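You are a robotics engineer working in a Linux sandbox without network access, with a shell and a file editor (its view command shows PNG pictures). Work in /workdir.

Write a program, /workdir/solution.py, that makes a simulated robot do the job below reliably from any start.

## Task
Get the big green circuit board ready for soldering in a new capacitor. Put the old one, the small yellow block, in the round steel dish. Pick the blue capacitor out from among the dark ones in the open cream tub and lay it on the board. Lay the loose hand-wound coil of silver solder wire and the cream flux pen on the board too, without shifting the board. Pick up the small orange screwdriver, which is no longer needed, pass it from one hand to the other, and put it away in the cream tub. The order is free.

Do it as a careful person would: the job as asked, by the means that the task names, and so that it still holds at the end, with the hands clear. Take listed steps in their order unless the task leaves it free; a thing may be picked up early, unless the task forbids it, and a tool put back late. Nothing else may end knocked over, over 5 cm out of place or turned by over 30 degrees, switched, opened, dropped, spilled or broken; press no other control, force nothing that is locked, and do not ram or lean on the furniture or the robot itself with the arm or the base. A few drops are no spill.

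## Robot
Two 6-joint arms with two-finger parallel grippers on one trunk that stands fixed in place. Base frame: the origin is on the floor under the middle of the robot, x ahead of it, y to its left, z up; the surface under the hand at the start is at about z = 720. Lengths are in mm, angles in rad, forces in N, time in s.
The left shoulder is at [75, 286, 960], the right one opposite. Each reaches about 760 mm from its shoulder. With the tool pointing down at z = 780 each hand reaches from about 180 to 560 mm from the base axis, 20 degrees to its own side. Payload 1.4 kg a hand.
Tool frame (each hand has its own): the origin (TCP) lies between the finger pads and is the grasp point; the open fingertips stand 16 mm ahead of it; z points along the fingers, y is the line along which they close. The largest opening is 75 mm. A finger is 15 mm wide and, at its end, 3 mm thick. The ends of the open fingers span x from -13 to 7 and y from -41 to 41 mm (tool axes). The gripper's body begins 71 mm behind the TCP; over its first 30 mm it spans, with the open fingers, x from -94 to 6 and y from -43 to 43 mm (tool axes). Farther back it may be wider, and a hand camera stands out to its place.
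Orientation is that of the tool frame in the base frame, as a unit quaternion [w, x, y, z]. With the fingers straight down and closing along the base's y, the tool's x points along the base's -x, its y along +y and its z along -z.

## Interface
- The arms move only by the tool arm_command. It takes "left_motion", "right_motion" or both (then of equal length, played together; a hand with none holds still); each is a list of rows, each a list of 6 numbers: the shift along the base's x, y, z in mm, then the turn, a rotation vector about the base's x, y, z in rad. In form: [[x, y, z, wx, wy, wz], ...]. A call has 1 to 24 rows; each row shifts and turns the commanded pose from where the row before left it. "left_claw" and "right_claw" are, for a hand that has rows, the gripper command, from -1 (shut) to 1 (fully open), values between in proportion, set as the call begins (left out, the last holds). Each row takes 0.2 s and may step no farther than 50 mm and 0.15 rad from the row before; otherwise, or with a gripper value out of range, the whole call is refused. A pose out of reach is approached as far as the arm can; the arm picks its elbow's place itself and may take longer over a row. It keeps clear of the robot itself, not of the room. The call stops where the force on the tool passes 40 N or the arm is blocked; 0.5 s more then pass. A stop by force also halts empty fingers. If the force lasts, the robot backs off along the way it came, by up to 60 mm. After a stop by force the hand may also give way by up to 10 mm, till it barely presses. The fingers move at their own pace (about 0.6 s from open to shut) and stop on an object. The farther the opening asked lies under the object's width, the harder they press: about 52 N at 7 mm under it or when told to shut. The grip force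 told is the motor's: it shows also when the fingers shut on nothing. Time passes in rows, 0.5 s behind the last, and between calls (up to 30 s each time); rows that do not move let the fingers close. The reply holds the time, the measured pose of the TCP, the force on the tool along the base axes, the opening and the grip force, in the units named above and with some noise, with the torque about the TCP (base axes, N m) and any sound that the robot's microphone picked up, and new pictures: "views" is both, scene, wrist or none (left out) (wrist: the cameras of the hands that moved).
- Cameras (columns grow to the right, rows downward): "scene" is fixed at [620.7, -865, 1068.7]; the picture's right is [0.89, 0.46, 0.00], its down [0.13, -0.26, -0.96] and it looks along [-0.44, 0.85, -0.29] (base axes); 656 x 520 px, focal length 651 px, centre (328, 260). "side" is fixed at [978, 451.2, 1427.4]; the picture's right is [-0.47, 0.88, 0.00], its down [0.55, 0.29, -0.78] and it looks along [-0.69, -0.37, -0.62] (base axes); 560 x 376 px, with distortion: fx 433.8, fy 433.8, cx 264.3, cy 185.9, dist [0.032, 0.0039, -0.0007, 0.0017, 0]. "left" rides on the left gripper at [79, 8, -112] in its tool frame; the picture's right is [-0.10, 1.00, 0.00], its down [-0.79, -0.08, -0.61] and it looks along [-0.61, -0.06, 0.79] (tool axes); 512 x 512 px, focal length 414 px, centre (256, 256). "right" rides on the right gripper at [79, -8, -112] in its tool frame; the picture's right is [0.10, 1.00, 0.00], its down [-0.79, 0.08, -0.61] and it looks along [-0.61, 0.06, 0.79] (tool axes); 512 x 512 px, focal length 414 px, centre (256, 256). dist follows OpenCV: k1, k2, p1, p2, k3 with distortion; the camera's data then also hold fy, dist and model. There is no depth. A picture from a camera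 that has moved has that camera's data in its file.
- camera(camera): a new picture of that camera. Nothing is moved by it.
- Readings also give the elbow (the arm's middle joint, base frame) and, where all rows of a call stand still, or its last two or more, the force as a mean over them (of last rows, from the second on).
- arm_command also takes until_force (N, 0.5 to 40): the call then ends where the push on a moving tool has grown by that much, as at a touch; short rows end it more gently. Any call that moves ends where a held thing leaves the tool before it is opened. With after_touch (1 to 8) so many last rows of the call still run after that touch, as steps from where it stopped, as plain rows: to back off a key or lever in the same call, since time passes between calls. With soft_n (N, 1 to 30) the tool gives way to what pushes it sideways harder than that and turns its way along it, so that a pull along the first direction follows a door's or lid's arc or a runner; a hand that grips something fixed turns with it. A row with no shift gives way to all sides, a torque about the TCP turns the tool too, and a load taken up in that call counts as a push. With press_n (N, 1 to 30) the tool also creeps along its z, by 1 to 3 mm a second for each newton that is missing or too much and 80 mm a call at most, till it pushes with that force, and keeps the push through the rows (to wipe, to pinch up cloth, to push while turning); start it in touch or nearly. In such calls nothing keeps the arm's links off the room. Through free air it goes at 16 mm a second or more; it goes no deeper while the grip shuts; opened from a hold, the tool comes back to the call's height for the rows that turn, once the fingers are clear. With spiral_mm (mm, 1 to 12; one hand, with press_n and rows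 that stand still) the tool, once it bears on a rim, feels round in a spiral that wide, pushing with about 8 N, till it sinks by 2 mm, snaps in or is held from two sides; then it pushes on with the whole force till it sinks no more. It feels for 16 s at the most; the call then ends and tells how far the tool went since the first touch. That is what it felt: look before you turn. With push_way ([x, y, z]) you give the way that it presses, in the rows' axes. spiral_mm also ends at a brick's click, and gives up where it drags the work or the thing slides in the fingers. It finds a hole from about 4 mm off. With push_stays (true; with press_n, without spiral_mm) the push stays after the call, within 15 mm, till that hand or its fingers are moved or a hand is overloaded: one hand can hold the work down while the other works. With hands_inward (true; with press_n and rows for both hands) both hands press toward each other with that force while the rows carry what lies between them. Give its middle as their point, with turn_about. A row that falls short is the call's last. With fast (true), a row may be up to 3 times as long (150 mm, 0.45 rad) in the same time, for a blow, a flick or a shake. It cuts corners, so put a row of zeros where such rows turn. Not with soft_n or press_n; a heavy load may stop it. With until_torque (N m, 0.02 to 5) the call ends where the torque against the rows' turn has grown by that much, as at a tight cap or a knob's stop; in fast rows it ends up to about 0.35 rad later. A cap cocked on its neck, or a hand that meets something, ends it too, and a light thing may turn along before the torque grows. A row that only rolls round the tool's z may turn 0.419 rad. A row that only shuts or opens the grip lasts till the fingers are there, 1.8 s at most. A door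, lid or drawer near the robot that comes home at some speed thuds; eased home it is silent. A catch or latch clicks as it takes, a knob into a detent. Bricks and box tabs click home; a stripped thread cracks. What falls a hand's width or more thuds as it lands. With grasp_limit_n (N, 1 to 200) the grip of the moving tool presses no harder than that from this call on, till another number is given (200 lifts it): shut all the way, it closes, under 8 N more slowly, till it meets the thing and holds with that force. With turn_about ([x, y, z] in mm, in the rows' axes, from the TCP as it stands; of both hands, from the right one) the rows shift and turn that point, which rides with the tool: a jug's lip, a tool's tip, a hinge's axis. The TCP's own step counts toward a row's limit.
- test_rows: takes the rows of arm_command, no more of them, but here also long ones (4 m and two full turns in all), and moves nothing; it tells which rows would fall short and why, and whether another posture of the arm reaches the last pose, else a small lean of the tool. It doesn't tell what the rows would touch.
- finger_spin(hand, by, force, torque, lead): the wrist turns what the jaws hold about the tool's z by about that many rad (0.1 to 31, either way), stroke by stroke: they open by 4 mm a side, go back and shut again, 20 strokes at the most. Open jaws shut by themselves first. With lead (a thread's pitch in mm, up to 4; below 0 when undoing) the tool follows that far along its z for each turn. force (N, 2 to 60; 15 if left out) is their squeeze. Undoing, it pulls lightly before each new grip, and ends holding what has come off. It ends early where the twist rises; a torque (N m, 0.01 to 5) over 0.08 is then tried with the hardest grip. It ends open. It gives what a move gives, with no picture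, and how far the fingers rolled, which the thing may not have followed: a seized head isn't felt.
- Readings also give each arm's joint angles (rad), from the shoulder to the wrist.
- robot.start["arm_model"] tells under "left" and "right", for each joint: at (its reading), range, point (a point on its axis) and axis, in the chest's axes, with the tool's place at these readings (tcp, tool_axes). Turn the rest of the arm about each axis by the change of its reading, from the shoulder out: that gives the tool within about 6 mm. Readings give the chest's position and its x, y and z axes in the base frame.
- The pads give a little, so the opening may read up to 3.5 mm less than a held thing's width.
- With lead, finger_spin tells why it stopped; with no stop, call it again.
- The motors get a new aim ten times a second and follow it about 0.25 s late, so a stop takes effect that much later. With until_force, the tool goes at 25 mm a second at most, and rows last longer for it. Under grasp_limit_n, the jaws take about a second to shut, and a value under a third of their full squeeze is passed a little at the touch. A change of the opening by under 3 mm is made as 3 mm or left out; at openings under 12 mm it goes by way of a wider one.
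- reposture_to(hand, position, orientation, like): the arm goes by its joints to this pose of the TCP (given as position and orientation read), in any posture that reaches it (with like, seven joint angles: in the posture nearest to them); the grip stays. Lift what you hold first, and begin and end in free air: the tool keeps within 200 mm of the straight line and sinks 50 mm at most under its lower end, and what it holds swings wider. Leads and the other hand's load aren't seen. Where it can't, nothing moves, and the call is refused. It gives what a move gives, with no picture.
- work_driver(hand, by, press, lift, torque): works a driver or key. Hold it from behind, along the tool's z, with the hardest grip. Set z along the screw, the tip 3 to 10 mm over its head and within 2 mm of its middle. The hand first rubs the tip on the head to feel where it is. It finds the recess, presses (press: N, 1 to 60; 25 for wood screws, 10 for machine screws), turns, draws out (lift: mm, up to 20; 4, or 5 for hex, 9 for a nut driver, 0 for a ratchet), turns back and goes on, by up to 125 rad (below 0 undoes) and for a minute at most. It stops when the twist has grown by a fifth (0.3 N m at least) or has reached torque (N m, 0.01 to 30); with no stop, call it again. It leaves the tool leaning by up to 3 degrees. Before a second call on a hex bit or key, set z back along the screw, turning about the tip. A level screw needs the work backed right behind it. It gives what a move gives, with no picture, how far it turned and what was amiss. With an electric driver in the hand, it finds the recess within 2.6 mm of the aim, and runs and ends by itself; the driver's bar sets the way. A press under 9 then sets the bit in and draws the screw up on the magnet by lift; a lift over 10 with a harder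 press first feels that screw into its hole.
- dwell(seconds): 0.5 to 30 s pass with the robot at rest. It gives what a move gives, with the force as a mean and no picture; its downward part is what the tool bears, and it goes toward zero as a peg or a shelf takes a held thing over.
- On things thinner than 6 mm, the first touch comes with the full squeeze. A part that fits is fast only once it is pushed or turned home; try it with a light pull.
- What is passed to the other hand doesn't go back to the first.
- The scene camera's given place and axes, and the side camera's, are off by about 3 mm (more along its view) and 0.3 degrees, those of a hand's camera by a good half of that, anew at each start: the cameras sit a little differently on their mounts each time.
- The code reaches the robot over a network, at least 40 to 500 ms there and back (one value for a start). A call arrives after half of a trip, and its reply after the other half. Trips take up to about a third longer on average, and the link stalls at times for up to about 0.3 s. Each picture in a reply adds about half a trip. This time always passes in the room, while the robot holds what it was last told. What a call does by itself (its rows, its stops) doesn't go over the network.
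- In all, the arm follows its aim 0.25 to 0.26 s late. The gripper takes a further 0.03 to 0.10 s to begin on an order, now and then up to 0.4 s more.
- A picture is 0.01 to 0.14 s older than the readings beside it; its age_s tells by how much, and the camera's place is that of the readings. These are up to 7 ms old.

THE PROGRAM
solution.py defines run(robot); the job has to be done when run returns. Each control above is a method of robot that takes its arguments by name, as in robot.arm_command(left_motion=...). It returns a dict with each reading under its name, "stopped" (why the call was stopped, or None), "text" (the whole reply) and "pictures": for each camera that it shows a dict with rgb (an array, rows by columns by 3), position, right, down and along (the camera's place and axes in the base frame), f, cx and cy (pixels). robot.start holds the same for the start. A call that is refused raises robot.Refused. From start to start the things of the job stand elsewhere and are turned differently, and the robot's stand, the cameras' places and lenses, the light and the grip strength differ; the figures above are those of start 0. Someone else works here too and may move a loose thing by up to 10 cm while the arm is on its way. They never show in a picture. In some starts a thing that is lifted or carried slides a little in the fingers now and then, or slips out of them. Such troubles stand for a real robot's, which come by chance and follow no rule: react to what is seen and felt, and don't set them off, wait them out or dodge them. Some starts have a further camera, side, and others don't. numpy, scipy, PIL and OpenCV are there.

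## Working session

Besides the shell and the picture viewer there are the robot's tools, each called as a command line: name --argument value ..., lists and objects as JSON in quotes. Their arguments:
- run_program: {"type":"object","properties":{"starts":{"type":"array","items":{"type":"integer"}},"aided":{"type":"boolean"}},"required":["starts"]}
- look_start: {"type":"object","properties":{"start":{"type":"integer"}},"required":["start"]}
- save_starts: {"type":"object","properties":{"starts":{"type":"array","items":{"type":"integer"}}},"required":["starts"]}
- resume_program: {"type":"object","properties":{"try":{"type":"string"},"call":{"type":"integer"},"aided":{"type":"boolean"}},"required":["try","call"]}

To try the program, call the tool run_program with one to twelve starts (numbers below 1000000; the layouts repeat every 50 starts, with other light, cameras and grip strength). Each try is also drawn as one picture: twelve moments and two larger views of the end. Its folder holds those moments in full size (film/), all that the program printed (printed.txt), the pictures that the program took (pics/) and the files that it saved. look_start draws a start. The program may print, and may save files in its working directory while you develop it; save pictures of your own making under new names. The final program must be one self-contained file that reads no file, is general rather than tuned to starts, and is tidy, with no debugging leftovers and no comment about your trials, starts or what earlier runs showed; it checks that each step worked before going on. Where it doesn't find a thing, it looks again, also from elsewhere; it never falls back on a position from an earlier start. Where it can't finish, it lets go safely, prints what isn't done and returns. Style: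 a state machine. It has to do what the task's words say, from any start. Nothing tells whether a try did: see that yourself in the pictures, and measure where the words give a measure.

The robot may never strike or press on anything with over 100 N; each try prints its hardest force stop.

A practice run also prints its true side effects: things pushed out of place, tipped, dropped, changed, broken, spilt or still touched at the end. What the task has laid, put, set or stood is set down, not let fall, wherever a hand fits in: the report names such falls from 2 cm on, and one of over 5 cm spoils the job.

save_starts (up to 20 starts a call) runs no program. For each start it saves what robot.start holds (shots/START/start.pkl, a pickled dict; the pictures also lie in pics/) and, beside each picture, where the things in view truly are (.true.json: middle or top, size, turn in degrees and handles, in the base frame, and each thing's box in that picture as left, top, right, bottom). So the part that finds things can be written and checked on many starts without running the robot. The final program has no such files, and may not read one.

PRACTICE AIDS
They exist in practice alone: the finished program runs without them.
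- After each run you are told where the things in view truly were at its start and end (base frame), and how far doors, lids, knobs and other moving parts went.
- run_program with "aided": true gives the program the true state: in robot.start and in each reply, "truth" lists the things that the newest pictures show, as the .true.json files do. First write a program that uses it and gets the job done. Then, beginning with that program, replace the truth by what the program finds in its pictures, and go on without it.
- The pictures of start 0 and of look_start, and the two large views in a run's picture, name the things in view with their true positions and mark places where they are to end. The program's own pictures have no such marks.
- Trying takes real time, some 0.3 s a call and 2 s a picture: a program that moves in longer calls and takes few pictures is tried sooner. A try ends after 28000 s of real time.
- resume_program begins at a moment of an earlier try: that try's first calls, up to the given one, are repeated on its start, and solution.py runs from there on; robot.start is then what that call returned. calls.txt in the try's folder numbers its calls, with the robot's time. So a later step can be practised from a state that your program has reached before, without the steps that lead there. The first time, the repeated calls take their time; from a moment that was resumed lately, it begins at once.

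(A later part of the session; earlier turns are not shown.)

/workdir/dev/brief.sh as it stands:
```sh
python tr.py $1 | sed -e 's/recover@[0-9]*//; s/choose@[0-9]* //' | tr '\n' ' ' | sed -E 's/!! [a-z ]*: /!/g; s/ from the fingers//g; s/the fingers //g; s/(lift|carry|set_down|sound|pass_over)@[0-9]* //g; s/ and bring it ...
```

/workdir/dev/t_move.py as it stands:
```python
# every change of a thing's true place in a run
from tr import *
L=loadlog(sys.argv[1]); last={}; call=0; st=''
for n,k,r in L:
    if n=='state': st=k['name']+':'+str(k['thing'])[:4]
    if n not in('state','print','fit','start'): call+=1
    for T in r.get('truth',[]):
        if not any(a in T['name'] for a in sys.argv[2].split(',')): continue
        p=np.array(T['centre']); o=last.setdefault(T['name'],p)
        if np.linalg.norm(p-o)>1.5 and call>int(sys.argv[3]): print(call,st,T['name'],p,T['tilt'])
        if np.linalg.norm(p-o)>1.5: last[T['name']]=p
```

run_program --starts '[55,56,57,59,62,63,68,69,70,71,72,73]' --aided true

```text
start 55: the program ran to its end; ended at 409 s after 193 calls; force stops 0; side effects: none; picture: runs/019_start55/film.png
truly, at the start (base frame, mm): yellow film capacitor middle [429.0, -272.0, 727.0], turned 70.0 degrees; steel dish middle [528.0, -146.0, 747.0], turned 85.0 degrees; blue film capacitor middle [319.0, -85.0, 752.0], turned -143.0 degrees; green circuit board middle [286.0, 228.0, 731.0], turned 0.0 degrees; hand coil of solder middle [484.0, 394.0, 728.0], turned -121.0 degrees; flux pen middle [331.0, -263.0, 728.0], turned -37.0 degrees; orange screwdriver middle [339.0, -430.0, 726.0], turned 51.0 degrees; open parts tub middle [286.0, -113.0, 755.0], turned 176.0 degrees; brown four microfarad capacitor middle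 [319.0, -165.0, 755.0], turned -111.0 degrees; black one microfarad capacitor middle [269.0, -161.0, 752.0], turned -101.0 degrees; brown five microfarad capacitor middle [310.0, -162.0, 734.0], turned -103.0 degrees; black two microfarad capacitor middle [265.0, -164.0, 733.0], turned -98.0 degrees; black point-three microfarad capacitor middle [317.0, -116.0, 732.0], turned 179.0 degrees; black eight microfarad capacitor middle [314.0, -74.0, 733.0], turned 177.0 degrees; black one-point-five microfarad capacitor middle [249.0, -91.0, 730.0], turned -93.0 degrees; black wire offcut middle [473.0, -214.0, 726.0]
truly, at the end (base frame, mm): yellow film capacitor middle [527.0, -149.0, 738.0], turned 75.0 degrees; steel dish middle [528.0, -146.0, 747.0], turned 86.0 degrees; blue film capacitor middle [280.0, 248.0, 757.0], turned -112.0 degrees; green circuit board middle [285.0, 230.0, 731.0], turned -1.0 degrees; hand coil of solder middle [299.0, 298.0, 757.0], turned -46.0 degrees; flux pen middle [293.0, 152.0, 749.0], turned 53.0 degrees; orange screwdriver middle [269.0, -106.0, 739.0], turned -107.0 degrees; open parts tub middle [286.0, -113.0, 755.0], turned 176.0 degrees; forty-seven ohm resistor middle [500.0, 543.0, 725.0], turned -82.0 degrees; green nine-volt battery middle [570.0, 548.0, 728.0], turned -100.0 degrees; rusty flat file middle [565.0, -394.0, 726.0], turned 164.0 degrees; copper wire coil middle [596.0, 386.0, 775.0], turned -72.0 degrees; board brush middle [559.0, 615.0, 728.0], turned 2.0 degrees; red screwdriver middle [663.0, -368.0, 736.0], turned -6.0 degrees; brown four microfarad capacitor middle [319.0, -165.0, 755.0], turned -111.0 degrees; black one microfarad capacitor middle [269.0, -161.0, 752.0], turned -101.0 degrees
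truly, parts that move: long-nose pliers handle turns from 0 (shut) to 32 (open) degrees: -0 at the start, -0 to -0 on the way, -0 at the end; solder pump button slides from 0 (shut) to 3 (open) mm: -0 at the start, -0 to -0 on the way, -0 at the end; wire strippers handle turns from 0 (shut) to 32 (open) degrees: -0 at the start, -0 to -0 on the way, -0 at the end; solder pump plunger slides from 0 (shut) to 32 (open) mm: -0 at the start, -0 to -0 on the way, -0 at the end
271 MB 0 []

start 56: the program ran to its end; ended at 353 s after 191 calls; force stops 0; side effects: none; picture: runs/019_start56/film.png
truly, at the start (base frame, mm): yellow film capacitor middle [440.0, -164.0, 727.0], turned 40.0 degrees; steel dish middle [548.0, -192.0, 744.0], turned 46.0 degrees; blue film capacitor middle [388.0, 54.0, 752.0], turned -116.0 degrees; green circuit board middle [323.0, 342.0, 731.0], turned -6.0 degrees; hand coil of solder middle [538.0, 352.0, 728.0], turned -59.0 degrees; flux pen middle [346.0, -276.0, 728.0], turned -98.0 degrees; orange screwdriver middle [392.0, -417.0, 726.0], turned -117.0 degrees; open parts tub middle [371.0, 14.0, 755.0], turned -157.0 degrees; black eight microfarad capacitor middle [378.0, 61.0, 733.0], turned -156.0 degrees; black one-point-five microfarad capacitor middle [328.0, 17.0, 730.0], turned -66.0 degrees; black point-three microfarad capacitor middle [400.0, 25.0, 732.0], turned -154.0 degrees; black one microfarad capacitor middle [378.0, -37.0, 752.0], turned -74.0 degrees; brown four microfarad capacitor middle [424.0, -18.0, 755.0], turned -84.0 degrees; brown five microfarad capacitor middle [415.0, -19.0, 734.0], turned -76.0 degrees; black two microfarad capacitor middle [376.0, -41.0, 733.0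], turned -71.0 degrees; red test probe middle [530.0, 74.0, 731.0], turned -74.0 degrees
truly, at the end (base frame, mm): yellow film capacitor middle [549.0, -192.0, 735.0], turned 33.0 degrees; steel dish middle [548.0, -192.0, 744.0], turned 46.0 degrees; blue film capacitor middle [317.0, 355.0, 757.0], turned -120.0 degrees; green circuit board middle [323.0, 342.0, 731.0], turned -6.0 degrees; hand coil of solder middle [351.0, 439.0, 759.0], turned 23.0 degrees; flux pen middle [320.0, 251.0, 748.0], turned -132.0 degrees; orange screwdriver middle [352.0, 5.0, 739.0], turned -80.0 degrees; open parts tub middle [371.0, 14.0, 755.0], turned -157.0 degrees; forty-seven ohm resistor middle [550.0, 593.0, 725.0], turned -82.0 degrees; copper wire coil middle [646.0, 436.0, 775.0], turned -72.0 degrees; green nine-volt battery middle [620.0, 598.0, 728.0], turned -100.0 degrees; rusty flat file middle [615.0, -344.0, 726.0], turned 164.0 degrees; grey wire coil middle [652.0, 388.0, 775.0], turned -63.0 degrees; grey cable hank middle [648.0, 414.0, 749.0], turned -73.0 degrees; board brush middle [609.0, 665.0, 728.0], turned 2.0 degrees; grey wire offcut middle [666.0, -451.0, 725.0]
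truly, parts that move: long-nose pliers handle turns from 0 (shut) to 32 (open) degrees: -0 at the start, -0 to -0 on the way, -0 at the end; solder pump button slides from 0 (shut) to 3 (open) mm: -0 at the start, -0 to -0 on the way, -0 at the end; wire strippers handle turns from 0 (shut) to 32 (open) degrees: -0 at the start, -0 to -0 on the way, -0 at the end
271 MB 0 []

start 57: the program ran to its end; ended at 447 s after 219 calls; force stops 0; side effects: none; picture: runs/019_start57/film.png
truly, at the start (base frame, mm): yellow film capacitor middle [475.0, -367.0, 727.0], turned -120.0 degrees; steel dish middle [555.0, -220.0, 745.0], turned -155.0 degrees; blue film capacitor middle [288.0, -65.0, 752.0], turned -36.0 degrees; green circuit board middle [375.0, 223.0, 731.0], turned -1.0 degrees; hand coil of solder middle [528.0, 276.0, 728.0], turned -73.0 degrees; flux pen middle [388.0, -287.0, 728.0], turned 180.0 degrees; orange screwdriver middle [277.0, -374.0, 726.0], turned -62.0 degrees; open parts tub middle [325.0, -88.0, 755.0], turned -77.0 degrees; black one microfarad capacitor middle [376.0, -90.0, 752.0], turned 6.0 degrees; black one-point-five microfarad capacitor middle [315.0, -130.0, 730.0], turned 14.0 degrees; black eight microfarad capacitor middle [279.0, -73.0, 733.0], turned -76.0 degrees; brown four microfarad capacitor middle [365.0, -41.0, 755.0], turned -4.0 degrees; black point-three microfarad capacitor middle [318.0, -58.0, 732.0], turned -74.0 degrees; black two microfarad capacitor middle [380.0, -93.0, 733.0], turned 9.0 degrees; brown five microfarad capacitor middle [365.0, -51.0, 734.0], turned 4.0 degrees; black wire offcut middle [523.0, -264.0, 726.0]
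truly, at the end (base frame, mm): yellow film capacitor middle [558.0, -223.0, 736.0], turned -49.0 degrees; steel dish middle [555.0, -220.0, 745.0], turned -155.0 degrees; blue film capacitor middle [372.0, 202.0, 754.0], turned -128.0 degrees; green circuit board middle [375.0, 223.0, 731.0], turned -1.0 degrees; hand coil of solder middle [399.0, 309.0, 758.0], turned 8.0 degrees; flux pen middle [400.0, 125.0, 748.0], turned -114.0 degrees; orange screwdriver middle [335.0, -146.0, 729.0], turned 14.0 degrees; open parts tub middle [325.0, -88.0, 755.0], turned -77.0 degrees; forty-seven ohm resistor middle [550.0, 493.0, 725.0], turned -82.0 degrees; rusty flat file middle [615.0, -444.0, 726.0], turned 164.0 degrees; black wire offcut middle [523.0, -264.0, 726.0]; board brush middle [609.0, 565.0, 728.0], turned 2.0 degrees; red screwdriver middle [713.0, -418.0, 736.0], turned -6.0 degrees; black one-point-five microfarad capacitor middle [316.0, -130.0, 730.0], turned 14.0 degrees; grey wire offcut middle [666.0, -551.0, 725.0]; terminal strip middle [677.0, -431.0, 730.0], turned -85.0 degrees
truly, parts that move: long-nose pliers handle turns from 0 (shut) to 32 (open) degrees: -0 at the start, -0 to -0 on the way, -0 at the end; wire strippers handle turns from 0 (shut) to 32 (open) degrees: -0 at the start, -0 to -0 on the way, -0 at the end; crocodile clip jaw turns from 0 (shut) to 24 (open) degrees: -0 at the start, -0 to -0 on the way, -0 at the end; solder pump button slides from 0 (shut) to 3 (open) mm: -0 at the start, -0 to -0 on the way, -0 at the end
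268 MB 2 ['screwdriver: the other hand did not get hold of it']

start 59: the program ran to its end; ended at 338 s after 191 calls; force stops 0; side effects: none; picture: runs/019_start59/film.png
truly, at the start (base frame, mm): yellow film capacitor middle [473.0, -344.0, 727.0], turned 80.0 degrees; steel dish middle [563.0, -170.0, 745.0], turned 35.0 degrees; blue film capacitor middle [303.0, -99.0, 752.0], turned -69.0 degrees; green circuit board middle [354.0, 239.0, 731.0], turned 170.0 degrees; hand coil of solder middle [550.0, 339.0, 728.0], turned 103.0 degrees; flux pen middle [324.0, -308.0, 728.0], turned 169.0 degrees; orange screwdriver middle [382.0, -421.0, 726.0], turned 127.0 degrees; open parts tub middle [321.0, -138.0, 755.0], turned -109.0 degrees; black one microfarad capacitor middle [363.0, -167.0, 752.0], turned -27.0 degrees; black two microfarad capacitor middle [365.0, -171.0, 733.0], turned -24.0 degrees; black one-point-five microfarad capacitor middle [290.0, -168.0, 730.0], turned -19.0 degrees; brown four microfarad capacitor middle [380.0, -120.0, 755.0], turned -37.0 degrees; brown five microfarad capacitor middle [375.0, -128.0, 734.0], turned -29.0 degrees; black point-three microfarad capacitor middle [332.0, -109.0, 732.0], turned -107.0 degrees; black eight microfarad capacitor middle [291.0, -101.0, 733.0], turned -109.0 degrees; black wire offcut middle [523.0, -214.0, 726.0]
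truly, at the end (base frame, mm): yellow film capacitor middle [569.0, -165.0, 735.0], turned 132.0 degrees; steel dish middle [563.0, -170.0, 745.0], turned 35.0 degrees; blue film capacitor middle [355.0, 259.0, 755.0], turned 57.0 degrees; green circuit board middle [354.0, 239.0, 731.0], turned 170.0 degrees; hand coil of solder middle [389.0, 351.0, 742.0], turned 37.0 degrees; flux pen middle [341.0, 156.0, 761.0], turned -123.0 degrees; orange screwdriver middle [334.0, -145.0, 729.0], turned 67.0 degrees; open parts tub middle [321.0, -138.0, 755.0], turned -109.0 degrees; forty-seven ohm resistor middle [550.0, 543.0, 725.0], turned -82.0 degrees; black one-point-five microfarad capacitor middle [291.0, -175.0, 730.0], turned -19.0 degrees; black one microfarad capacitor middle [363.0, -167.0, 752.0], turned -27.0 degrees; green nine-volt battery middle [620.0, 548.0, 728.0], turned -100.0 degrees; rusty flat file middle [615.0, -394.0, 726.0], turned 164.0 degrees; copper wire coil middle [646.0, 386.0, 775.0], turned -72.0 degrees; board brush middle [609.0, 615.0, 728.0], turned 2.0 degrees; red screwdriver middle [713.0, -368.0, 736.0], turned -6.0 degrees
truly, parts that move: long-nose pliers handle turns from 0 (shut) to 32 (open) degrees: -0 at the start, -0 to -0 on the way, -0 at the end; solder pump button slides from 0 (shut) to 3 (open) mm: -0 at the start, -0 to -0 on the way, -0 at the end
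270 MB 0 []

start 62: the program ran to its end; ended at 402 s after 192 calls; force stops 0; side effects: none; picture: runs/019_start62/film.png
truly, at the start (base frame, mm): yellow film capacitor middle [462.0, -360.0, 727.0], turned -165.0 degrees; steel dish middle [563.0, -230.0, 744.0], turned 74.0 degrees; blue film capacitor middle [376.0, -120.0, 752.0], turned 142.0 degrees; green circuit board middle [372.0, 201.0, 731.0], turned 0.0 degrees; hand coil of solder middle [543.0, 344.0, 728.0], turned 83.0 degrees; flux pen middle [406.0, -371.0, 728.0], turned 95.0 degrees; orange screwdriver middle [420.0, -520.0, 726.0], turned -138.0 degrees; open parts tub middle [340.0, -95.0, 755.0], turned 102.0 degrees; black one microfarad capacitor middle [289.0, -92.0, 752.0], turned -176.0 degrees; brown four microfarad capacitor middle [299.0, -141.0, 755.0], turned 174.0 degrees; black two microfarad capacitor middle [285.0, -89.0, 733.0], turned -173.0 degrees; black one-point-five microfarad capacitor middle [351.0, -53.0, 730.0], turned -168.0 degrees; brown five microfarad capacitor middle [299.0, -131.0, 734.0], turned -178.0 degrees; black point-three microfarad capacitor middle [346.0, -125.0, 732.0], turned 104.0 degrees; black eight microfarad capacitor middle [385.0, -112.0, 733.0], turned 102.0 degrees; black wire offcut middle [523.0, -264.0, 726.0]
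truly, at the end (base frame, mm): yellow film capacitor middle [556.0, -226.0, 735.0], turned -168.0 degrees; steel dish middle [563.0, -230.0, 744.0], turned 74.0 degrees; blue film capacitor middle [372.0, 214.0, 757.0], turned 87.0 degrees; green circuit board middle [373.0, 201.0, 731.0], turned 1.0 degrees; hand coil of solder middle [394.0, 296.0, 759.0], turned 7.0 degrees; flux pen middle [371.0, 106.0, 748.0], turned -93.0 degrees; orange screwdriver middle [332.0, -76.0, 740.0], turned -177.0 degrees; open parts tub middle [340.0, -95.0, 755.0], turned 102.0 degrees; forty-seven ohm resistor middle [550.0, 493.0, 725.0], turned -82.0 degrees; rusty flat file middle [615.0, -444.0, 726.0], turned 164.0 degrees; black wire offcut middle [523.0, -264.0, 726.0]; red screwdriver middle [713.0, -418.0, 736.0], turned -6.0 degrees; board brush middle [609.0, 565.0, 728.0], turned 2.0 degrees; brown four microfarad capacitor middle [299.0, -141.0, 755.0], turned 174.0 degrees; brown five microfarad capacitor middle [299.0, -131.0, 734.0], turned -178.0 degrees; black point-three microfarad capacitor middle [346.0, -125.0, 732.0], turned 104.0 degrees
truly, parts that move: long-nose pliers handle turns from 0 (shut) to 32 (open) degrees: -0 at the start, -0 to -0 on the way, -0 at the end; crocodile clip jaw turns from 0 (shut) to 24 (open) degrees: -0 at the start, -0 to -0 on the way, -0 at the end; solder pump button slides from 0 (shut) to 3 (open) mm: -0 at the start, -0 to -0 on the way, -0 at the end; solder pump plunger slides from 0 (shut) to 32 (open) mm: -0 at the start, -0 to -0 on the way, -0 at the end; wire strippers handle turns from 0 (shut) to 32 (open) degrees: -0 at the start, -0 to -0 on the way, -0 at the end
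271 MB 0 []

start 63: the program ran to its end; ended at 409 s after 204 calls; force stops 0; side effects: none; picture: runs/019_start63/film.png
truly, at the start (base frame, mm): yellow film capacitor middle [357.0, -259.0, 727.0], turned -141.0 degrees; steel dish middle [501.0, -238.0, 744.0], turned 64.0 degrees; blue film capacitor middle [307.0, -154.0, 752.0], turned 129.0 degrees; green circuit board middle [324.0, 355.0, 731.0], turned -175.0 degrees; hand coil of solder middle [482.0, 335.0, 728.0], turned -86.0 degrees; flux pen middle [248.0, -304.0, 728.0], turned -34.0 degrees; orange screwdriver middle [330.0, -420.0, 726.0], turned -122.0 degrees; open parts tub middle [278.0, -122.0, 755.0], turned 89.0 degrees; brown four microfarad capacitor middle [227.0, -157.0, 755.0], turned 161.0 degrees; black one microfarad capacitor middle [229.0, -107.0, 752.0], turned 171.0 degrees; black point-three microfarad capacitor middle [277.0, -153.0, 732.0], turned 91.0 degrees; black eight microfarad capacitor middle [318.0, -148.0, 733.0], turned 89.0 degrees; brown five microfarad capacitor middle [230.0, -148.0, 734.0], turned 169.0 degrees; black two microfarad capacitor middle [226.0, -104.0, 733.0], turned 174.0 degrees; black one-point-five microfarad capacitor middle [298.0, -84.0, 730.0], turned 179.0 degrees; red test probe middle [480.0, 24.0, 731.0], turned -74.0 degrees
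truly, at the end (base frame, mm): yellow film capacitor middle [493.0, -236.0, 735.0], turned -177.0 degrees; steel dish middle [501.0, -238.0, 744.0], turned 64.0 degrees; blue film capacitor middle [323.0, 370.0, 755.0], turned -80.0 degrees; green circuit board middle [324.0, 355.0, 731.0], turned -175.0 degrees; hand coil of solder middle [340.0, 441.0, 744.0], turned -24.0 degrees; flux pen middle [329.0, 272.0, 761.0], turned 72.0 degrees; orange screwdriver middle [269.0, -97.0, 738.0], turned 144.0 degrees; open parts tub middle [278.0, -122.0, 755.0], turned 89.0 degrees; forty-seven ohm resistor middle [500.0, 543.0, 725.0], turned -82.0 degrees; green nine-volt battery middle [570.0, 548.0, 728.0], turned -100.0 degrees; rusty flat file middle [565.0, -394.0, 726.0], turned 164.0 degrees; board brush middle [559.0, 615.0, 728.0], turned 2.0 degrees; copper wire coil middle [596.0, 386.0, 775.0], turned -72.0 degrees; red screwdriver middle [663.0, -368.0, 736.0], turned -6.0 degrees; brown four microfarad capacitor middle [227.0, -157.0, 755.0], turned 161.0 degrees; grey cable hank middle [598.0, 364.0, 749.0], turned -73.0 degrees
truly, parts that move: long-nose pliers handle turns from 0 (shut) to 32 (open) degrees: -0 at the start, -0 to -0 on the way, -0 at the end; solder pump button slides from 0 (shut) to 3 (open) mm: -0 at the start, -0 to -0 on the way, -0 at the end; wire strippers handle turns from 0 (shut) to 32 (open) degrees: -0 at the start, -0 to -0 on the way, -0 at the end; crocodile clip jaw turns from 0 (shut) to 24 (open) degrees: -0 at the start, -0 to -0 on the way, -0 at the end; solder pump plunger slides from 0 (shut) to 32 (open) mm: -0 at the start, -0 to -0 on the way, -0 at the end
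268 MB 0 []

start 68: the program ran to its end; ended at 370 s after 194 calls; force stops 0; side effects: none; picture: runs/019_start68/film.png
truly, at the start (base frame, mm): yellow film capacitor middle [461.0, -311.0, 727.0], turned -138.0 degrees; steel dish middle [547.0, -174.0, 745.0], turned -109.0 degrees; blue film capacitor middle [318.0, -101.0, 752.0], turned 46.0 degrees; green circuit board middle [349.0, 306.0, 731.0], turned 12.0 degrees; hand coil of solder middle [532.0, 295.0, 728.0], turned 76.0 degrees; flux pen middle [282.0, -233.0, 728.0], turned -177.0 degrees; orange screwdriver middle [322.0, -428.0, 726.0], turned -41.0 degrees; open parts tub middle [347.0, -68.0, 755.0], turned 5.0 degrees; brown four microfarad capacitor middle [306.0, -22.0, 755.0], turned 78.0 degrees; black one microfarad capacitor middle [356.0, -18.0, 752.0], turned 88.0 degrees; black two microfarad capacitor middle [359.0, -14.0, 733.0], turned 91.0 degrees; brown five microfarad capacitor middle [316.0, -23.0, 734.0], turned 86.0 degrees; black point-three microfarad capacitor middle [316.0, -70.0, 732.0], turned 8.0 degrees; black one-point-five microfarad capacitor middle [387.0, -84.0, 730.0], turned 96.0 degrees; red test probe middle [530.0, 24.0, 731.0], turned -74.0 degrees; black eight microfarad capacitor middle [326.0, -111.0, 733.0], turned 6.0 degrees
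truly, at the end (base frame, mm): yellow film capacitor middle [546.0, -172.0, 736.0], turned -120.0 degrees; steel dish middle [547.0, -174.0, 745.0], turned -109.0 degrees; blue film capacitor middle [343.0, 305.0, 756.0], turned 107.0 degrees; green circuit board middle [349.0, 307.0, 731.0], turned 12.0 degrees; hand coil of solder middle [304.0, 394.0, 757.0], turned 167.0 degrees; flux pen middle [335.0, 206.0, 746.0], turned 122.0 degrees; orange screwdriver middle [369.0, -57.0, 729.0], turned 78.0 degrees; open parts tub middle [347.0, -68.0, 755.0], turned 5.0 degrees; forty-seven ohm resistor middle [550.0, 543.0, 725.0], turned -82.0 degrees; green nine-volt battery middle [620.0, 548.0, 728.0], turned -100.0 degrees; board brush middle [609.0, 615.0, 728.0], turned 2.0 degrees; rusty flat file middle [615.0, -394.0, 726.0], turned 164.0 degrees; copper wire coil middle [646.0, 386.0, 775.0], turned -72.0 degrees; red screwdriver middle [713.0, -368.0, 736.0], turned -6.0 degrees; grey cable hank middle [648.0, 364.0, 749.0], turned -73.0 degrees; grey wire coil middle [652.0, 338.0, 775.0], turned -63.0 degrees
truly, parts that move: long-nose pliers handle turns from 0 (shut) to 32 (open) degrees: -0 at the start, -0 to -0 on the way, -0 at the end; solder pump button slides from 0 (shut) to 3 (open) mm: -0 at the start, -0 to -0 on the way, -0 at the end
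270 MB 0 []

start 69: the program ran to its end; ended at 337 s after 193 calls; force stops 0; side effects: none; picture: runs/019_start69/film.png
truly, at the start (base frame, mm): yellow film capacitor middle [412.0, -291.0, 727.0], turned -101.0 degrees; steel dish middle [549.0, -186.0, 744.0], turned 117.0 degrees; blue film capacitor middle [390.0, -38.0, 752.0], turned -158.0 degrees; green circuit board middle [328.0, 285.0, 731.0], turned 179.0 degrees; hand coil of solder middle [533.0, 420.0, 728.0], turned 111.0 degrees; flux pen middle [285.0, -264.0, 728.0], turned -98.0 degrees; orange screwdriver middle [366.0, -427.0, 726.0], turned -98.0 degrees; open parts tub middle [351.0, -56.0, 755.0], turned 161.0 degrees; black one microfarad capacitor middle [322.0, -98.0, 752.0], turned -116.0 degrees; brown four microfarad capacitor middle [369.0, -115.0, 755.0], turned -126.0 degrees; black two microfarad capacitor middle [318.0, -100.0, 733.0], turned -113.0 degrees; brown five microfarad capacitor middle [361.0, -110.0, 734.0], turned -118.0 degrees; black point-three microfarad capacitor middle [380.0, -67.0, 732.0], turned 164.0 degrees; black one-point-five microfarad capacitor middle [321.0, -25.0, 730.0], turned -108.0 degrees; black eight microfarad capacitor middle [388.0, -26.0, 733.0], turned 162.0 degrees; black wire offcut middle [523.0, -214.0, 726.0]
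truly, at the end (base frame, mm): yellow film capacitor middle [546.0, -183.0, 735.0], turned -149.0 degrees; steel dish middle [549.0, -186.0, 744.0], turned 117.0 degrees; blue film capacitor middle [325.0, 307.0, 754.0], turned 106.0 degrees; green circuit board middle [328.0, 285.0, 731.0], turned 179.0 degrees; hand coil of solder middle [342.0, 400.0, 742.0], turned 55.0 degrees; flux pen middle [326.0, 198.0, 761.0], turned -104.0 degrees; orange screwdriver middle [330.0, -49.0, 729.0], turned -123.0 degrees; open parts tub middle [351.0, -56.0, 755.0], turned 161.0 degrees; forty-seven ohm resistor middle [550.0, 543.0, 725.0], turned -82.0 degrees; rusty flat file middle [615.0, -394.0, 726.0], turned 164.0 degrees; green nine-volt battery middle [620.0, 548.0, 728.0], turned -100.0 degrees; board brush middle [609.0, 615.0, 728.0], turned 2.0 degrees; copper wire coil middle [646.0, 386.0, 775.0], turned -72.0 degrees; red screwdriver middle [713.0, -368.0, 736.0], turned -6.0 degrees; black wire offcut middle [523.0, -214.0, 726.0]; grey cable hank middle [648.0, 364.0, 749.0], turned -73.0 degrees
truly, parts that move: long-nose pliers handle turns from 0 (shut) to 32 (open) degrees: -0 at the start, -0 to -0 on the way, -0 at the end; wire strippers handle turns from 0 (shut) to 32 (open) degrees: -0 at the start, -0 to -0 on the way, -0 at the end; solder pump button slides from 0 (shut) to 3 (open) mm: -0 at the start, -0 to -0 on the way, -0 at the end
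271 MB 0 []

start 70: the program ran to its end; ended at 372 s after 210 calls; force stops 0; side effects: none; picture: runs/019_start70/film.png
truly, at the start (base frame, mm): yellow film capacitor middle [394.0, -340.0, 727.0], turned 57.0 degrees; steel dish middle [507.0, -252.0, 744.0], turned -75.0 degrees; blue film capacitor middle [288.0, -87.0, 752.0], turned 85.0 degrees; green circuit board middle [263.0, 325.0, 731.0], turned -175.0 degrees; hand coil of solder middle [501.0, 241.0, 728.0], turned -95.0 degrees; flux pen middle [309.0, -281.0, 728.0], turned 100.0 degrees; orange screwdriver middle [380.0, -427.0, 726.0], turned -39.0 degrees; open parts tub middle [289.0, -43.0, 755.0], turned 45.0 degrees; black one microfarad capacitor middle [264.0, 1.0, 752.0], turned 127.0 degrees; brown four microfarad capacitor middle [228.0, -33.0, 755.0], turned 117.0 degrees; black two microfarad capacitor middle [264.0, 6.0, 733.0], turned 130.0 degrees; brown five microfarad capacitor middle [236.0, -29.0, 734.0], turned 125.0 degrees; black one-point-five microfarad capacitor middle [330.0, -30.0, 730.0], turned 135.0 degrees; black point-three microfarad capacitor middle [267.0, -64.0, 732.0], turned 47.0 degrees; black eight microfarad capacitor middle [300.0, -90.0, 733.0], turned 45.0 degrees; red test probe middle [480.0, -26.0, 731.0], turned -74.0 degrees
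truly, at the end (base frame, mm): yellow film capacitor middle [503.0, -252.0, 735.0], turned -1.0 degrees; steel dish middle [507.0, -252.0, 744.0], turned -75.0 degrees; blue film capacitor middle [259.0, 352.0, 754.0], turned -86.0 degrees; green circuit board middle [263.0, 325.0, 731.0], turned -175.0 degrees; hand coil of solder middle [282.0, 421.0, 743.0], turned 17.0 degrees; flux pen middle [282.0, 243.0, 761.0], turned 64.0 degrees; orange screwdriver middle [329.0, -2.0, 729.0], turned -40.0 degrees; open parts tub middle [289.0, -43.0, 755.0], turned 45.0 degrees; forty-seven ohm resistor middle [500.0, 493.0, 725.0], turned -82.0 degrees; rusty flat file middle [565.0, -444.0, 726.0], turned 164.0 degrees; green nine-volt battery middle [570.0, 498.0, 728.0], turned -100.0 degrees; board brush middle [559.0, 565.0, 728.0], turned 2.0 degrees; red screwdriver middle [663.0, -418.0, 736.0], turned -6.0 degrees; black wire offcut middle [473.0, -264.0, 726.0]; copper wire coil middle [596.0, 336.0, 775.0], turned -72.0 degrees; grey wire offcut middle [616.0, -551.0, 725.0]
truly, parts that move: long-nose pliers handle turns from 0 (shut) to 32 (open) degrees: -0 at the start, -0 to -0 on the way, -0 at the end; wire strippers handle turns from 0 (shut) to 32 (open) degrees: -0 at the start, -0 to -0 on the way, -0 at the end; solder pump button slides from 0 (shut) to 3 (open) mm: -0 at the start, -0 to -0 on the way, -0 at the end; solder pump plunger slides from 0 (shut) to 32 (open) mm: -0 at the start, -0 to -0 on the way, -0 at the end
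268 MB 1 ['yellow capacitor: it has shifted']

start 71: the program ran to its end; ended at 394 s after 190 calls; force stops 0; side effects: none; picture: runs/019_start71/film.png
truly, at the start (base frame, mm): yellow film capacitor middle [411.0, -413.0, 727.0], turned -11.0 degrees; steel dish middle [512.0, -221.0, 745.0], turned -33.0 degrees; blue film capacitor middle [292.0, -117.0, 752.0], turned 37.0 degrees; green circuit board middle [331.0, 207.0, 731.0], turned -177.0 degrees; hand coil of solder middle [512.0, 256.0, 728.0], turned 89.0 degrees; flux pen middle [315.0, -270.0, 728.0], turned -53.0 degrees; orange screwdriver middle [216.0, -363.0, 726.0], turned -96.0 degrees; open parts tub middle [325.0, -89.0, 755.0], turned -3.0 degrees; brown four microfarad capacitor middle [292.0, -37.0, 755.0], turned 69.0 degrees; black one microfarad capacitor middle [341.0, -41.0, 752.0], turned 79.0 degrees; brown five microfarad capacitor middle [300.0, -40.0, 734.0], turned 77.0 degrees; black two microfarad capacitor middle [345.0, -38.0, 733.0], turned 82.0 degrees; black point-three microfarad capacitor middle [294.0, -87.0, 732.0], turned -1.0 degrees; black eight microfarad capacitor middle [298.0, -128.0, 733.0], turned -3.0 degrees; black one-point-five microfarad capacitor middle [362.0, -110.0, 730.0], turned 87.0 degrees; red test probe middle [480.0, -26.0, 731.0], turned -74.0 degrees
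truly, at the end (base frame, mm): yellow film capacitor middle [511.0, -222.0, 735.0], turned 38.0 degrees; steel dish middle [512.0, -221.0, 744.0], turned -33.0 degrees; blue film capacitor middle [332.0, 230.0, 754.0], turned 89.0 degrees; green circuit board middle [331.0, 207.0, 731.0], turned -177.0 degrees; hand coil of solder middle [351.0, 311.0, 742.0], turned 13.0 degrees; flux pen middle [338.0, 121.0, 761.0], turned 73.0 degrees; orange screwdriver middle [346.0, -89.0, 739.0], turned 77.0 degrees; open parts tub middle [325.0, -89.0, 755.0], turned -3.0 degrees; forty-seven ohm resistor middle [500.0, 493.0, 725.0], turned -82.0 degrees; rusty flat file middle [565.0, -444.0, 726.0], turned 164.0 degrees; board brush middle [559.0, 565.0, 728.0], turned 2.0 degrees; red screwdriver middle [663.0, -418.0, 736.0], turned -6.0 degrees; black wire offcut middle [473.0, -264.0, 726.0]; copper wire coil middle [596.0, 336.0, 775.0], turned -72.0 degrees; grey wire offcut middle [616.0, -551.0, 725.0]; terminal strip middle [627.0, -431.0, 730.0], turned -85.0 degrees
truly, parts that move: long-nose pliers handle turns from 0 (shut) to 32 (open) degrees: -0 at the start, -0 to -0 on the way, -0 at the end; wire strippers handle turns from 0 (shut) to 32 (open) degrees: -0 at the start, -0 to -0 on the way, -0 at the end; solder pump button slides from 0 (shut) to 3 (open) mm: -0 at the start, -0 to -0 on the way, -0 at the end; solder pump plunger slides from 0 (shut) to 32 (open) mm: -0 at the start, -0 to -0 on the way, -0 at the end
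270 MB 0 []

start 72: the program ran to its end; ended at 357 s after 209 calls; force stops 0; side effects: none; picture: runs/019_start72/film.png
truly, at the start (base frame, mm): yellow film capacitor middle [420.0, -169.0, 727.0], turned -15.0 degrees; steel dish middle [614.0, -104.0, 747.0], turned -77.0 degrees; blue film capacitor middle [362.0, 5.0, 752.0], turned -48.0 degrees; green circuit board middle [374.0, 289.0, 731.0], turned 6.0 degrees; hand coil of solder middle [595.0, 438.0, 728.0], turned 114.0 degrees; flux pen middle [330.0, -304.0, 728.0], turned 126.0 degrees; orange screwdriver middle [450.0, -377.0, 726.0], turned 150.0 degrees; open parts tub middle [393.0, -25.0, 755.0], turned -88.0 degrees; black eight microfarad capacitor middle [351.0, -1.0, 733.0], turned -88.0 degrees; brown four microfarad capacitor middle [442.0, 13.0, 755.0], turned -16.0 degrees; black point-three microfarad capacitor middle [393.0, 6.0, 732.0], turned -86.0 degrees; brown five microfarad capacitor middle [439.0, 4.0, 734.0], turned -8.0 degrees; black one microfarad capacitor middle [443.0, -37.0, 752.0], turned -6.0 degrees; black one-point-five microfarad capacitor middle [375.0, -64.0, 730.0], turned 2.0 degrees; black two microfarad capacitor middle [446.0, -41.0, 733.0], turned -3.0 degrees; red test probe middle [580.0, 74.0, 731.0], turned -74.0 degrees
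truly, at the end (base frame, mm): yellow film capacitor middle [619.0, -101.0, 738.0], turned -44.0 degrees; steel dish middle [614.0, -104.0, 747.0], turned -77.0 degrees; blue film capacitor middle [369.0, 302.0, 757.0], turned -92.0 degrees; green circuit board middle [374.0, 289.0, 731.0], turned 6.0 degrees; hand coil of solder middle [342.0, 365.0, 756.0], turned -156.0 degrees; flux pen middle [367.0, 189.0, 747.0], turned -92.0 degrees; orange screwdriver middle [387.0, -82.0, 729.0], turned 180.0 degrees; open parts tub middle [392.0, -29.0, 755.0], turned -88.0 degrees; forty-seven ohm resistor middle [600.0, 593.0, 725.0], turned -82.0 degrees
truly, parts that move: long-nose pliers handle turns from 0 (shut) to 32 (open) degrees: -0 at the start, -0 to -0 on the way, -0 at the end; solder pump plunger slides from 0 (shut) to 32 (open) mm: -0 at the start, -0 to -0 on the way, -0 at the end; solder pump button slides from 0 (shut) to 3 (open) mm: -0 at the start, -0 to -0 on the way, -0 at the end; wire strippers handle turns from 0 (shut) to 32 (open) degrees: -0 at the start, -0 to -0 on the way, -0 at the end
268 MB 1 ['yellow capacitor: it has shifted']

start 73: the program ran to its end; ended at 392 s after 211 calls; force stops 1, the hardest at 40 N; side effects: none; picture: runs/019_start73/film.png
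truly, at the start (base frame, mm): yellow film capacitor middle [383.0, -205.0, 727.0], turned -157.0 degrees; steel dish middle [518.0, -169.0, 745.0], turned 91.0 degrees; blue film capacitor middle [351.0, -80.0, 752.0], turned 143.0 degrees; green circuit board middle [263.0, 332.0, 731.0], turned 177.0 degrees; hand coil of solder middle [484.0, 344.0, 728.0], turned -55.0 degrees; flux pen middle [362.0, -274.0, 728.0], turned -171.0 degrees; orange screwdriver middle [302.0, -364.0, 726.0], turned 137.0 degrees; open parts tub middle [315.0, -56.0, 755.0], turned 102.0 degrees; brown four microfarad capacitor middle [274.0, -102.0, 755.0], turned 175.0 degrees; black one microfarad capacitor middle [264.0, -53.0, 752.0], turned -175.0 degrees; brown five microfarad capacitor middle [274.0, -93.0, 734.0], turned -177.0 degrees; black point-three microfarad capacitor middle [321.0, -86.0, 732.0], turned 105.0 degrees; black eight microfarad capacitor middle [360.0, -72.0, 733.0], turned 103.0 degrees; black two microfarad capacitor middle [260.0, -50.0, 733.0], turned -172.0 degrees; black one-point-five microfarad capacitor middle [326.0, -14.0, 730.0], turned -167.0 degrees; black wire offcut middle [473.0, -214.0, 726.0]
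truly, at the end (base frame, mm): yellow film capacitor middle [517.0, -168.0, 736.0], turned -118.0 degrees; steel dish middle [518.0, -169.0, 745.0], turned 91.0 degrees; blue film capacitor middle [266.0, 354.0, 754.0], turned -80.0 degrees; green circuit board middle [263.0, 332.0, 731.0], turned 177.0 degrees; hand coil of solder middle [280.0, 450.0, 742.0], turned 63.0 degrees; flux pen middle [272.0, 252.0, 760.0], turned -110.0 degrees; orange screwdriver middle [311.0, -36.0, 739.0], turned -177.0 degrees; open parts tub middle [315.0, -56.0, 755.0], turned 102.0 degrees; forty-seven ohm resistor middle [500.0, 543.0, 725.0], turned -82.0 degrees; green nine-volt battery middle [570.0, 548.0, 728.0], turned -100.0 degrees; rusty flat file middle [565.0, -394.0, 726.0], turned 164.0 degrees; board brush middle [559.0, 615.0, 728.0], turned 2.0 degrees; copper wire coil middle [596.0, 386.0, 775.0], turned -72.0 degrees; red screwdriver middle [663.0, -368.0, 736.0], turned -6.0 degrees; grey cable hank middle [598.0, 364.0, 749.0], turned -73.0 degrees; grey wire coil middle [602.0, 338.0, 775.0], turned -63.0 degrees
truly, parts that move: long-nose pliers handle turns from 0 (shut) to 32 (open) degrees: -0 at the start, -0 to -0 on the way, -0 at the end; wire strippers handle turns from 0 (shut) to 32 (open) degrees: -0 at the start, -0 to -0 on the way, -0 at the end; solder pump button slides from 0 (shut) to 3 (open) mm: -0 at the start, -0 to -0 on the way, -0 at the end; solder pump plunger slides from 0 (shut) to 32 (open) mm: -0 at the start, -0 to -0 on the way, -0 at the end
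268 MB 1 ['coil of solder: it has shifted']
```

```bash
cd /workdir/dev; sh brief.sh 019_start57; python tr.py 019_start57 140 200 | grep -v " fit " | sed -n '/pass_over/,/== carry/p' | head -50; python t_move.py 019_start55 board 0;  python t_move.py 019_start72 tub 0
```

```text
survey@0 aim:yell@21 grasp@26 check@43 aim:coil@49 grasp@58 check@75 aim:blue@80 grasp@86 check@103 aim:flux@108 grasp@112 check@129 aim:scre@134 grasp@139 !the other hand did not get hold of it !the other hand did not get hold of it recover@168 check@193 review@199 finish@218 

== pass_over screwdriver None
148 r 14 (155 290 18)  -> (407.0 -51.0 854.6) F (-6 -2 1) w11.2  T(461 -45 848)
149 r 2 (-1 1 -3) uf -> (407.2 -50.2 851.5) F (-5 -2 1) w11.2  T(461 -44 845)
150 l 2 (0 0 0)  -> (284.2 500.2 942.4) F (-1 -1 -1) w41.6  T(461 -44 845)
151 l 23 (143 -462 -41)  -> (430.9 35.8 903.7) F (1 0 1) w41.6  T(461 -43 845)
152 l 8 (4 -20 -17) uf -> (429.6 17.0 885.5) F (-3 1 1) w41.6  T(461 -43 845)
153 l 10 (8 -34 -22) uf -> (436.1 -16.6 862.7) F (-4 2 1) w41.6  T(461 -43 845)
154 l 5 (3 -12 -8) uf -> (439.5 -27.8 855.1) F (-4 2 1) w41.6  T(461 -44 845)
155 l 4 (2 -9 -6) uf -> (443.1 -33.8 851.6) F (-6 5 3) w41.6  T(466 -50 842)
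156 l 2 (0 0 0)  -> (444.7 -33.5 849.7) F (-3 4 3) w0.0  T(465 -51 841)
!! screwdriver: the other hand did not get hold of it
== recover screwdriver (442 -38 849)
157 l 2 (0 0 0)  -> (445.0 -32.5 849.8) F (1 0 0) w42.2  T(461 -46 843)
158 l 8 (-13 57 46)  -> (433.0 14.0 887.5) F (6 -3 -2) w42.2  T(460 -45 844)
== lift screwdriver None
== pass_over screwdriver None
159 l 23 (-147 479 48)  -> (287.7 497.9 937.8) F (4 2 0) w42.2  T(460 -44 844)
160 r 3 (1 40 5)  -> (404.6 -10.2 859.0) F (-2 -2 0) w11.2  T(458 -4 852)
161 r 2 (0 1 -4) uf -> (406.0 -8.9 854.3) F (-4 -2 1) w11.2  T(460 -2 848)
162 l 2 (0 0 0)  -> (287.6 497.9 937.8) F (3 2 1) w42.2  T(460 -2 848)
163 l 20 (141 -421 -38)  -> (427.6 75.5 904.9) F (-3 1 1) w42.2  T(460 -2 848)
164 l 6 (5 -20 -16) uf -> (428.5 56.7 888.0) F (-4 1 1) w42.2  T(460 -2 848)
165 l 9 (7 -33 -23) uf -> (434.7 25.8 864.6) F (-3 1 -0) w42.2  T(460 -2 848)
166 l 5 (3 -13 -8) uf -> (437.7 13.1 856.7) F (-4 3 1) w42.2  T(461 -3 846)
167 l 4 (2 -9 -6) uf -> (441.3 7.4 854.3) F (-5 5 3) w41.9  T(465 -9 844)
168 l 2 (0 0 0)  -> (443.9 6.6 851.5) F (-2 3 2) w0.0  T(466 -11 843)
!! screwdriver: the other hand did not get hold of it
== recover screwdriver (440 3 851)
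169 l 2 (0 0 0)  -> (444.6 7.3 851.2) F (0 -0 -0) w41.9  T(462 -6 844)
170 l 7 (-13 57 45)  -> (431.3 54.4 889.9) F (4 -2 -1) w41.9  T(461 -5 845)
== lift screwdriver None
== pass_over screwdriver None
171 l 22 (-145 439 46)  -> (284.7 496.1 936.0) F (3 1 -1) w41.9  T(461 -4 845)
172 r 4 (-0 -82 2)  -> (409.6 -88.5 855.1) F (-2 2 0) w11.2  T(462 -79 851)
173 r 2 (-2 -1 -3) uf -> (407.1 -88.8 853.3) F (2 1 1) w11.2  T(459 -79 849)
174 l 2 (0 0 0)  -> (284.9 496.2 936.1) F (1 0 -2) w41.9  T(459 -79 849)
175 l 13 (173 -253 -15)  -> (455.1 245.6 928.2) F (-5 0 -1) w41.9  T(459 -79 849)
176 l 12 (-32 -256 -10)  -> (427.8 -12.6 919.9) F (0 1 3) w41.9  T(459 -79 848)
177 l 7 (5 -18 -19) uf -> (429.9 -29.0 897.4) F (-5 2 0) w41.9  T(459 -80 848)
178 l 9 (8 -29 -28) uf -> (436.6 -58.3 870.0) F (-3 3 2) w41.9  T(459 -80 848)
179 l 4 (3 -10 -10) uf -> (439.6 -67.0 859.8) F (-4 3 3) w41.9  T(460 -81 848)
180 l 4 (2 -8 -7) uf -> (442.8 -74.8 852.5) F (-4 3 1) w41.9  T(460 -81 847)
181 l 2 (0 0 0)  -> (445.0 -75.7 852.7) F (-4 3 -0) w12.2  T(460 -82 848)
182 r 2 (0 0 0)  -> (407.0 -90.4 852.3) F (-3 1 1) w42.2  T(460 -83 848)
183 r 9 (4 -82 47)  -> (407.8 -169.7 894.8) F (-1 1 -2) w42.2  T(459 -83 848)
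== carry screwdriver None
129 set_down:flux green circuit board [285. 230. 731.] 5
183 set_down:scre open parts tub [392. -29. 755.] 0
```

```bash
cd /workdir/dev; cat t_hand.py; python t_hand.py '01[79]*' 2>&1 | tail -30; ls ../runs/019_start57/film; sed -n '150,185p' ../runs/019_start57/calls.txt | awk '{printf "%s:%s ",$1,$2}'
```

```text
from tr import *
import m
def cases(pats):
  for run in sum((runs(p) for p in pats),[]):
    L=loadlog(run); b=Body(type('R',(),{'start':L[0][2]})); call=0; st=None
    for n,k,r in L[1:]:
        if n not in('state','print','fit'): call+=1
        if n=='state':
            st=k; first=True
            for h in HANDS: b.arms[h].errors=k['errors'][h]
        if 'left_position' in r: b.reply=r
        if n=='camera' and st['held'] and k['camera']==st['held']['hand'] and first:
            first=False
            h=st['held']['hand']; v=b.view_of(h,r['pictures'][h]); grip=Pose(*st['held']['thing']).inverse()@Pose(*st['held']['tool'])
            yield run,call,st['name'],NM[st['thing']],v,grip,Hold(*st['held']['hold'])
def inhand(sh,v,grip,hold,off=np.zeros(3)):
    T=v.tool; g=T@grip.inverse()
    g=Pose(g.p+T.R@[off[0],0,off[1]],turn(T.R[:,1]*off[2])@g.R)
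    piv=g.place([hold.along,0,0])
    M=np.zeros((6,5)); M[:3,0]=T.R[:,0]*8; M[:3,1]=T.R[:,1]*1.5; M[:3,2]=T.R[:,2]*4
    M[3:,3]=T.R[:,1]*0.12; M[:3,3]=np.cross(M[3:,3],g.p-piv); M[3:,4]=T.R[:,2]*0.03
    return fit(sh,[v],g,M)
if __name__=='__main__':
  ims=[];lab=[]
  for run,call,name,sh,v,grip,hold in cases(sys.argv[2:]):
    if sys.argv[1] not in sh.name: continue
    s=inhand(sh,v,grip,hold); g=v.tool@grip.inverse(); piv=[hold.along,0,0]
    d=g.R.T@(s.pose.place(piv)-g.place(piv)); a=v.tool.R.T@turn_vector(s.pose.R@g.R.T)
    print(run,call,name,hold.along,'%.0f'%(hold.heading/DEG),d.round(1),'%.0f'%(a[1]/DEG),'%.2f %.2f'%(s.agreement,s.amount))
    im=v.rgb.copy()
    for P,c in((g,(255,0,0)),(s.pose,(0,255,0))):
        for part in sh.parts: cv2.polylines(im,[cv2.convexHull(v.project(P.place(part.corners)).astype(np.int32))],True,c,1)
    ims.append(im[:400,130:390]); lab.append(f'{run[9:]} {name}')
  sheet(ims[:24],8,'a.png',lab)
Traceback (most recent call last):
  File "/workdir/dev/t_hand.py", line 34, in <module>
    sheet(ims[:24],8,'a.png',lab)
    ~~~~~^^^^^^^^^^^^^^^^^^^^^^^^
  File "/workdir/dev/common.py", line 10, in sheet
    h=max(i.shape[0] for i in ims); w=max(i.shape[1] for i in ims)
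ValueError: max() iterable argument is empty
00_0s.png
01_31s.png
02_68s.png
03_89s.png
04_113s.png
05_141s.png
06_172s.png
07_207s.png
08_244s.png
09_302s.png
10_382s.png
11_447s.png
150:289.8 151:295.2 152:297.6 153:300.3 154:302.1 155:303.7 156:305.1 157:306.9 158:309.2 159:319.3 160:320.6 161:321.8 162:323.0 163:327.9 164:329.8 165:332.4 166:334.2 167:335.7 168:337.1 169:338.9 170:341.1 171:350.6 172:352.2 173:353.4 174:354.6 175:358.0 176:361.1 177:363.3 178:365.8 179:367.4 180:369.0 181:370.4 182:371.9 183:374.5 184:382.2 185:384.6 
```

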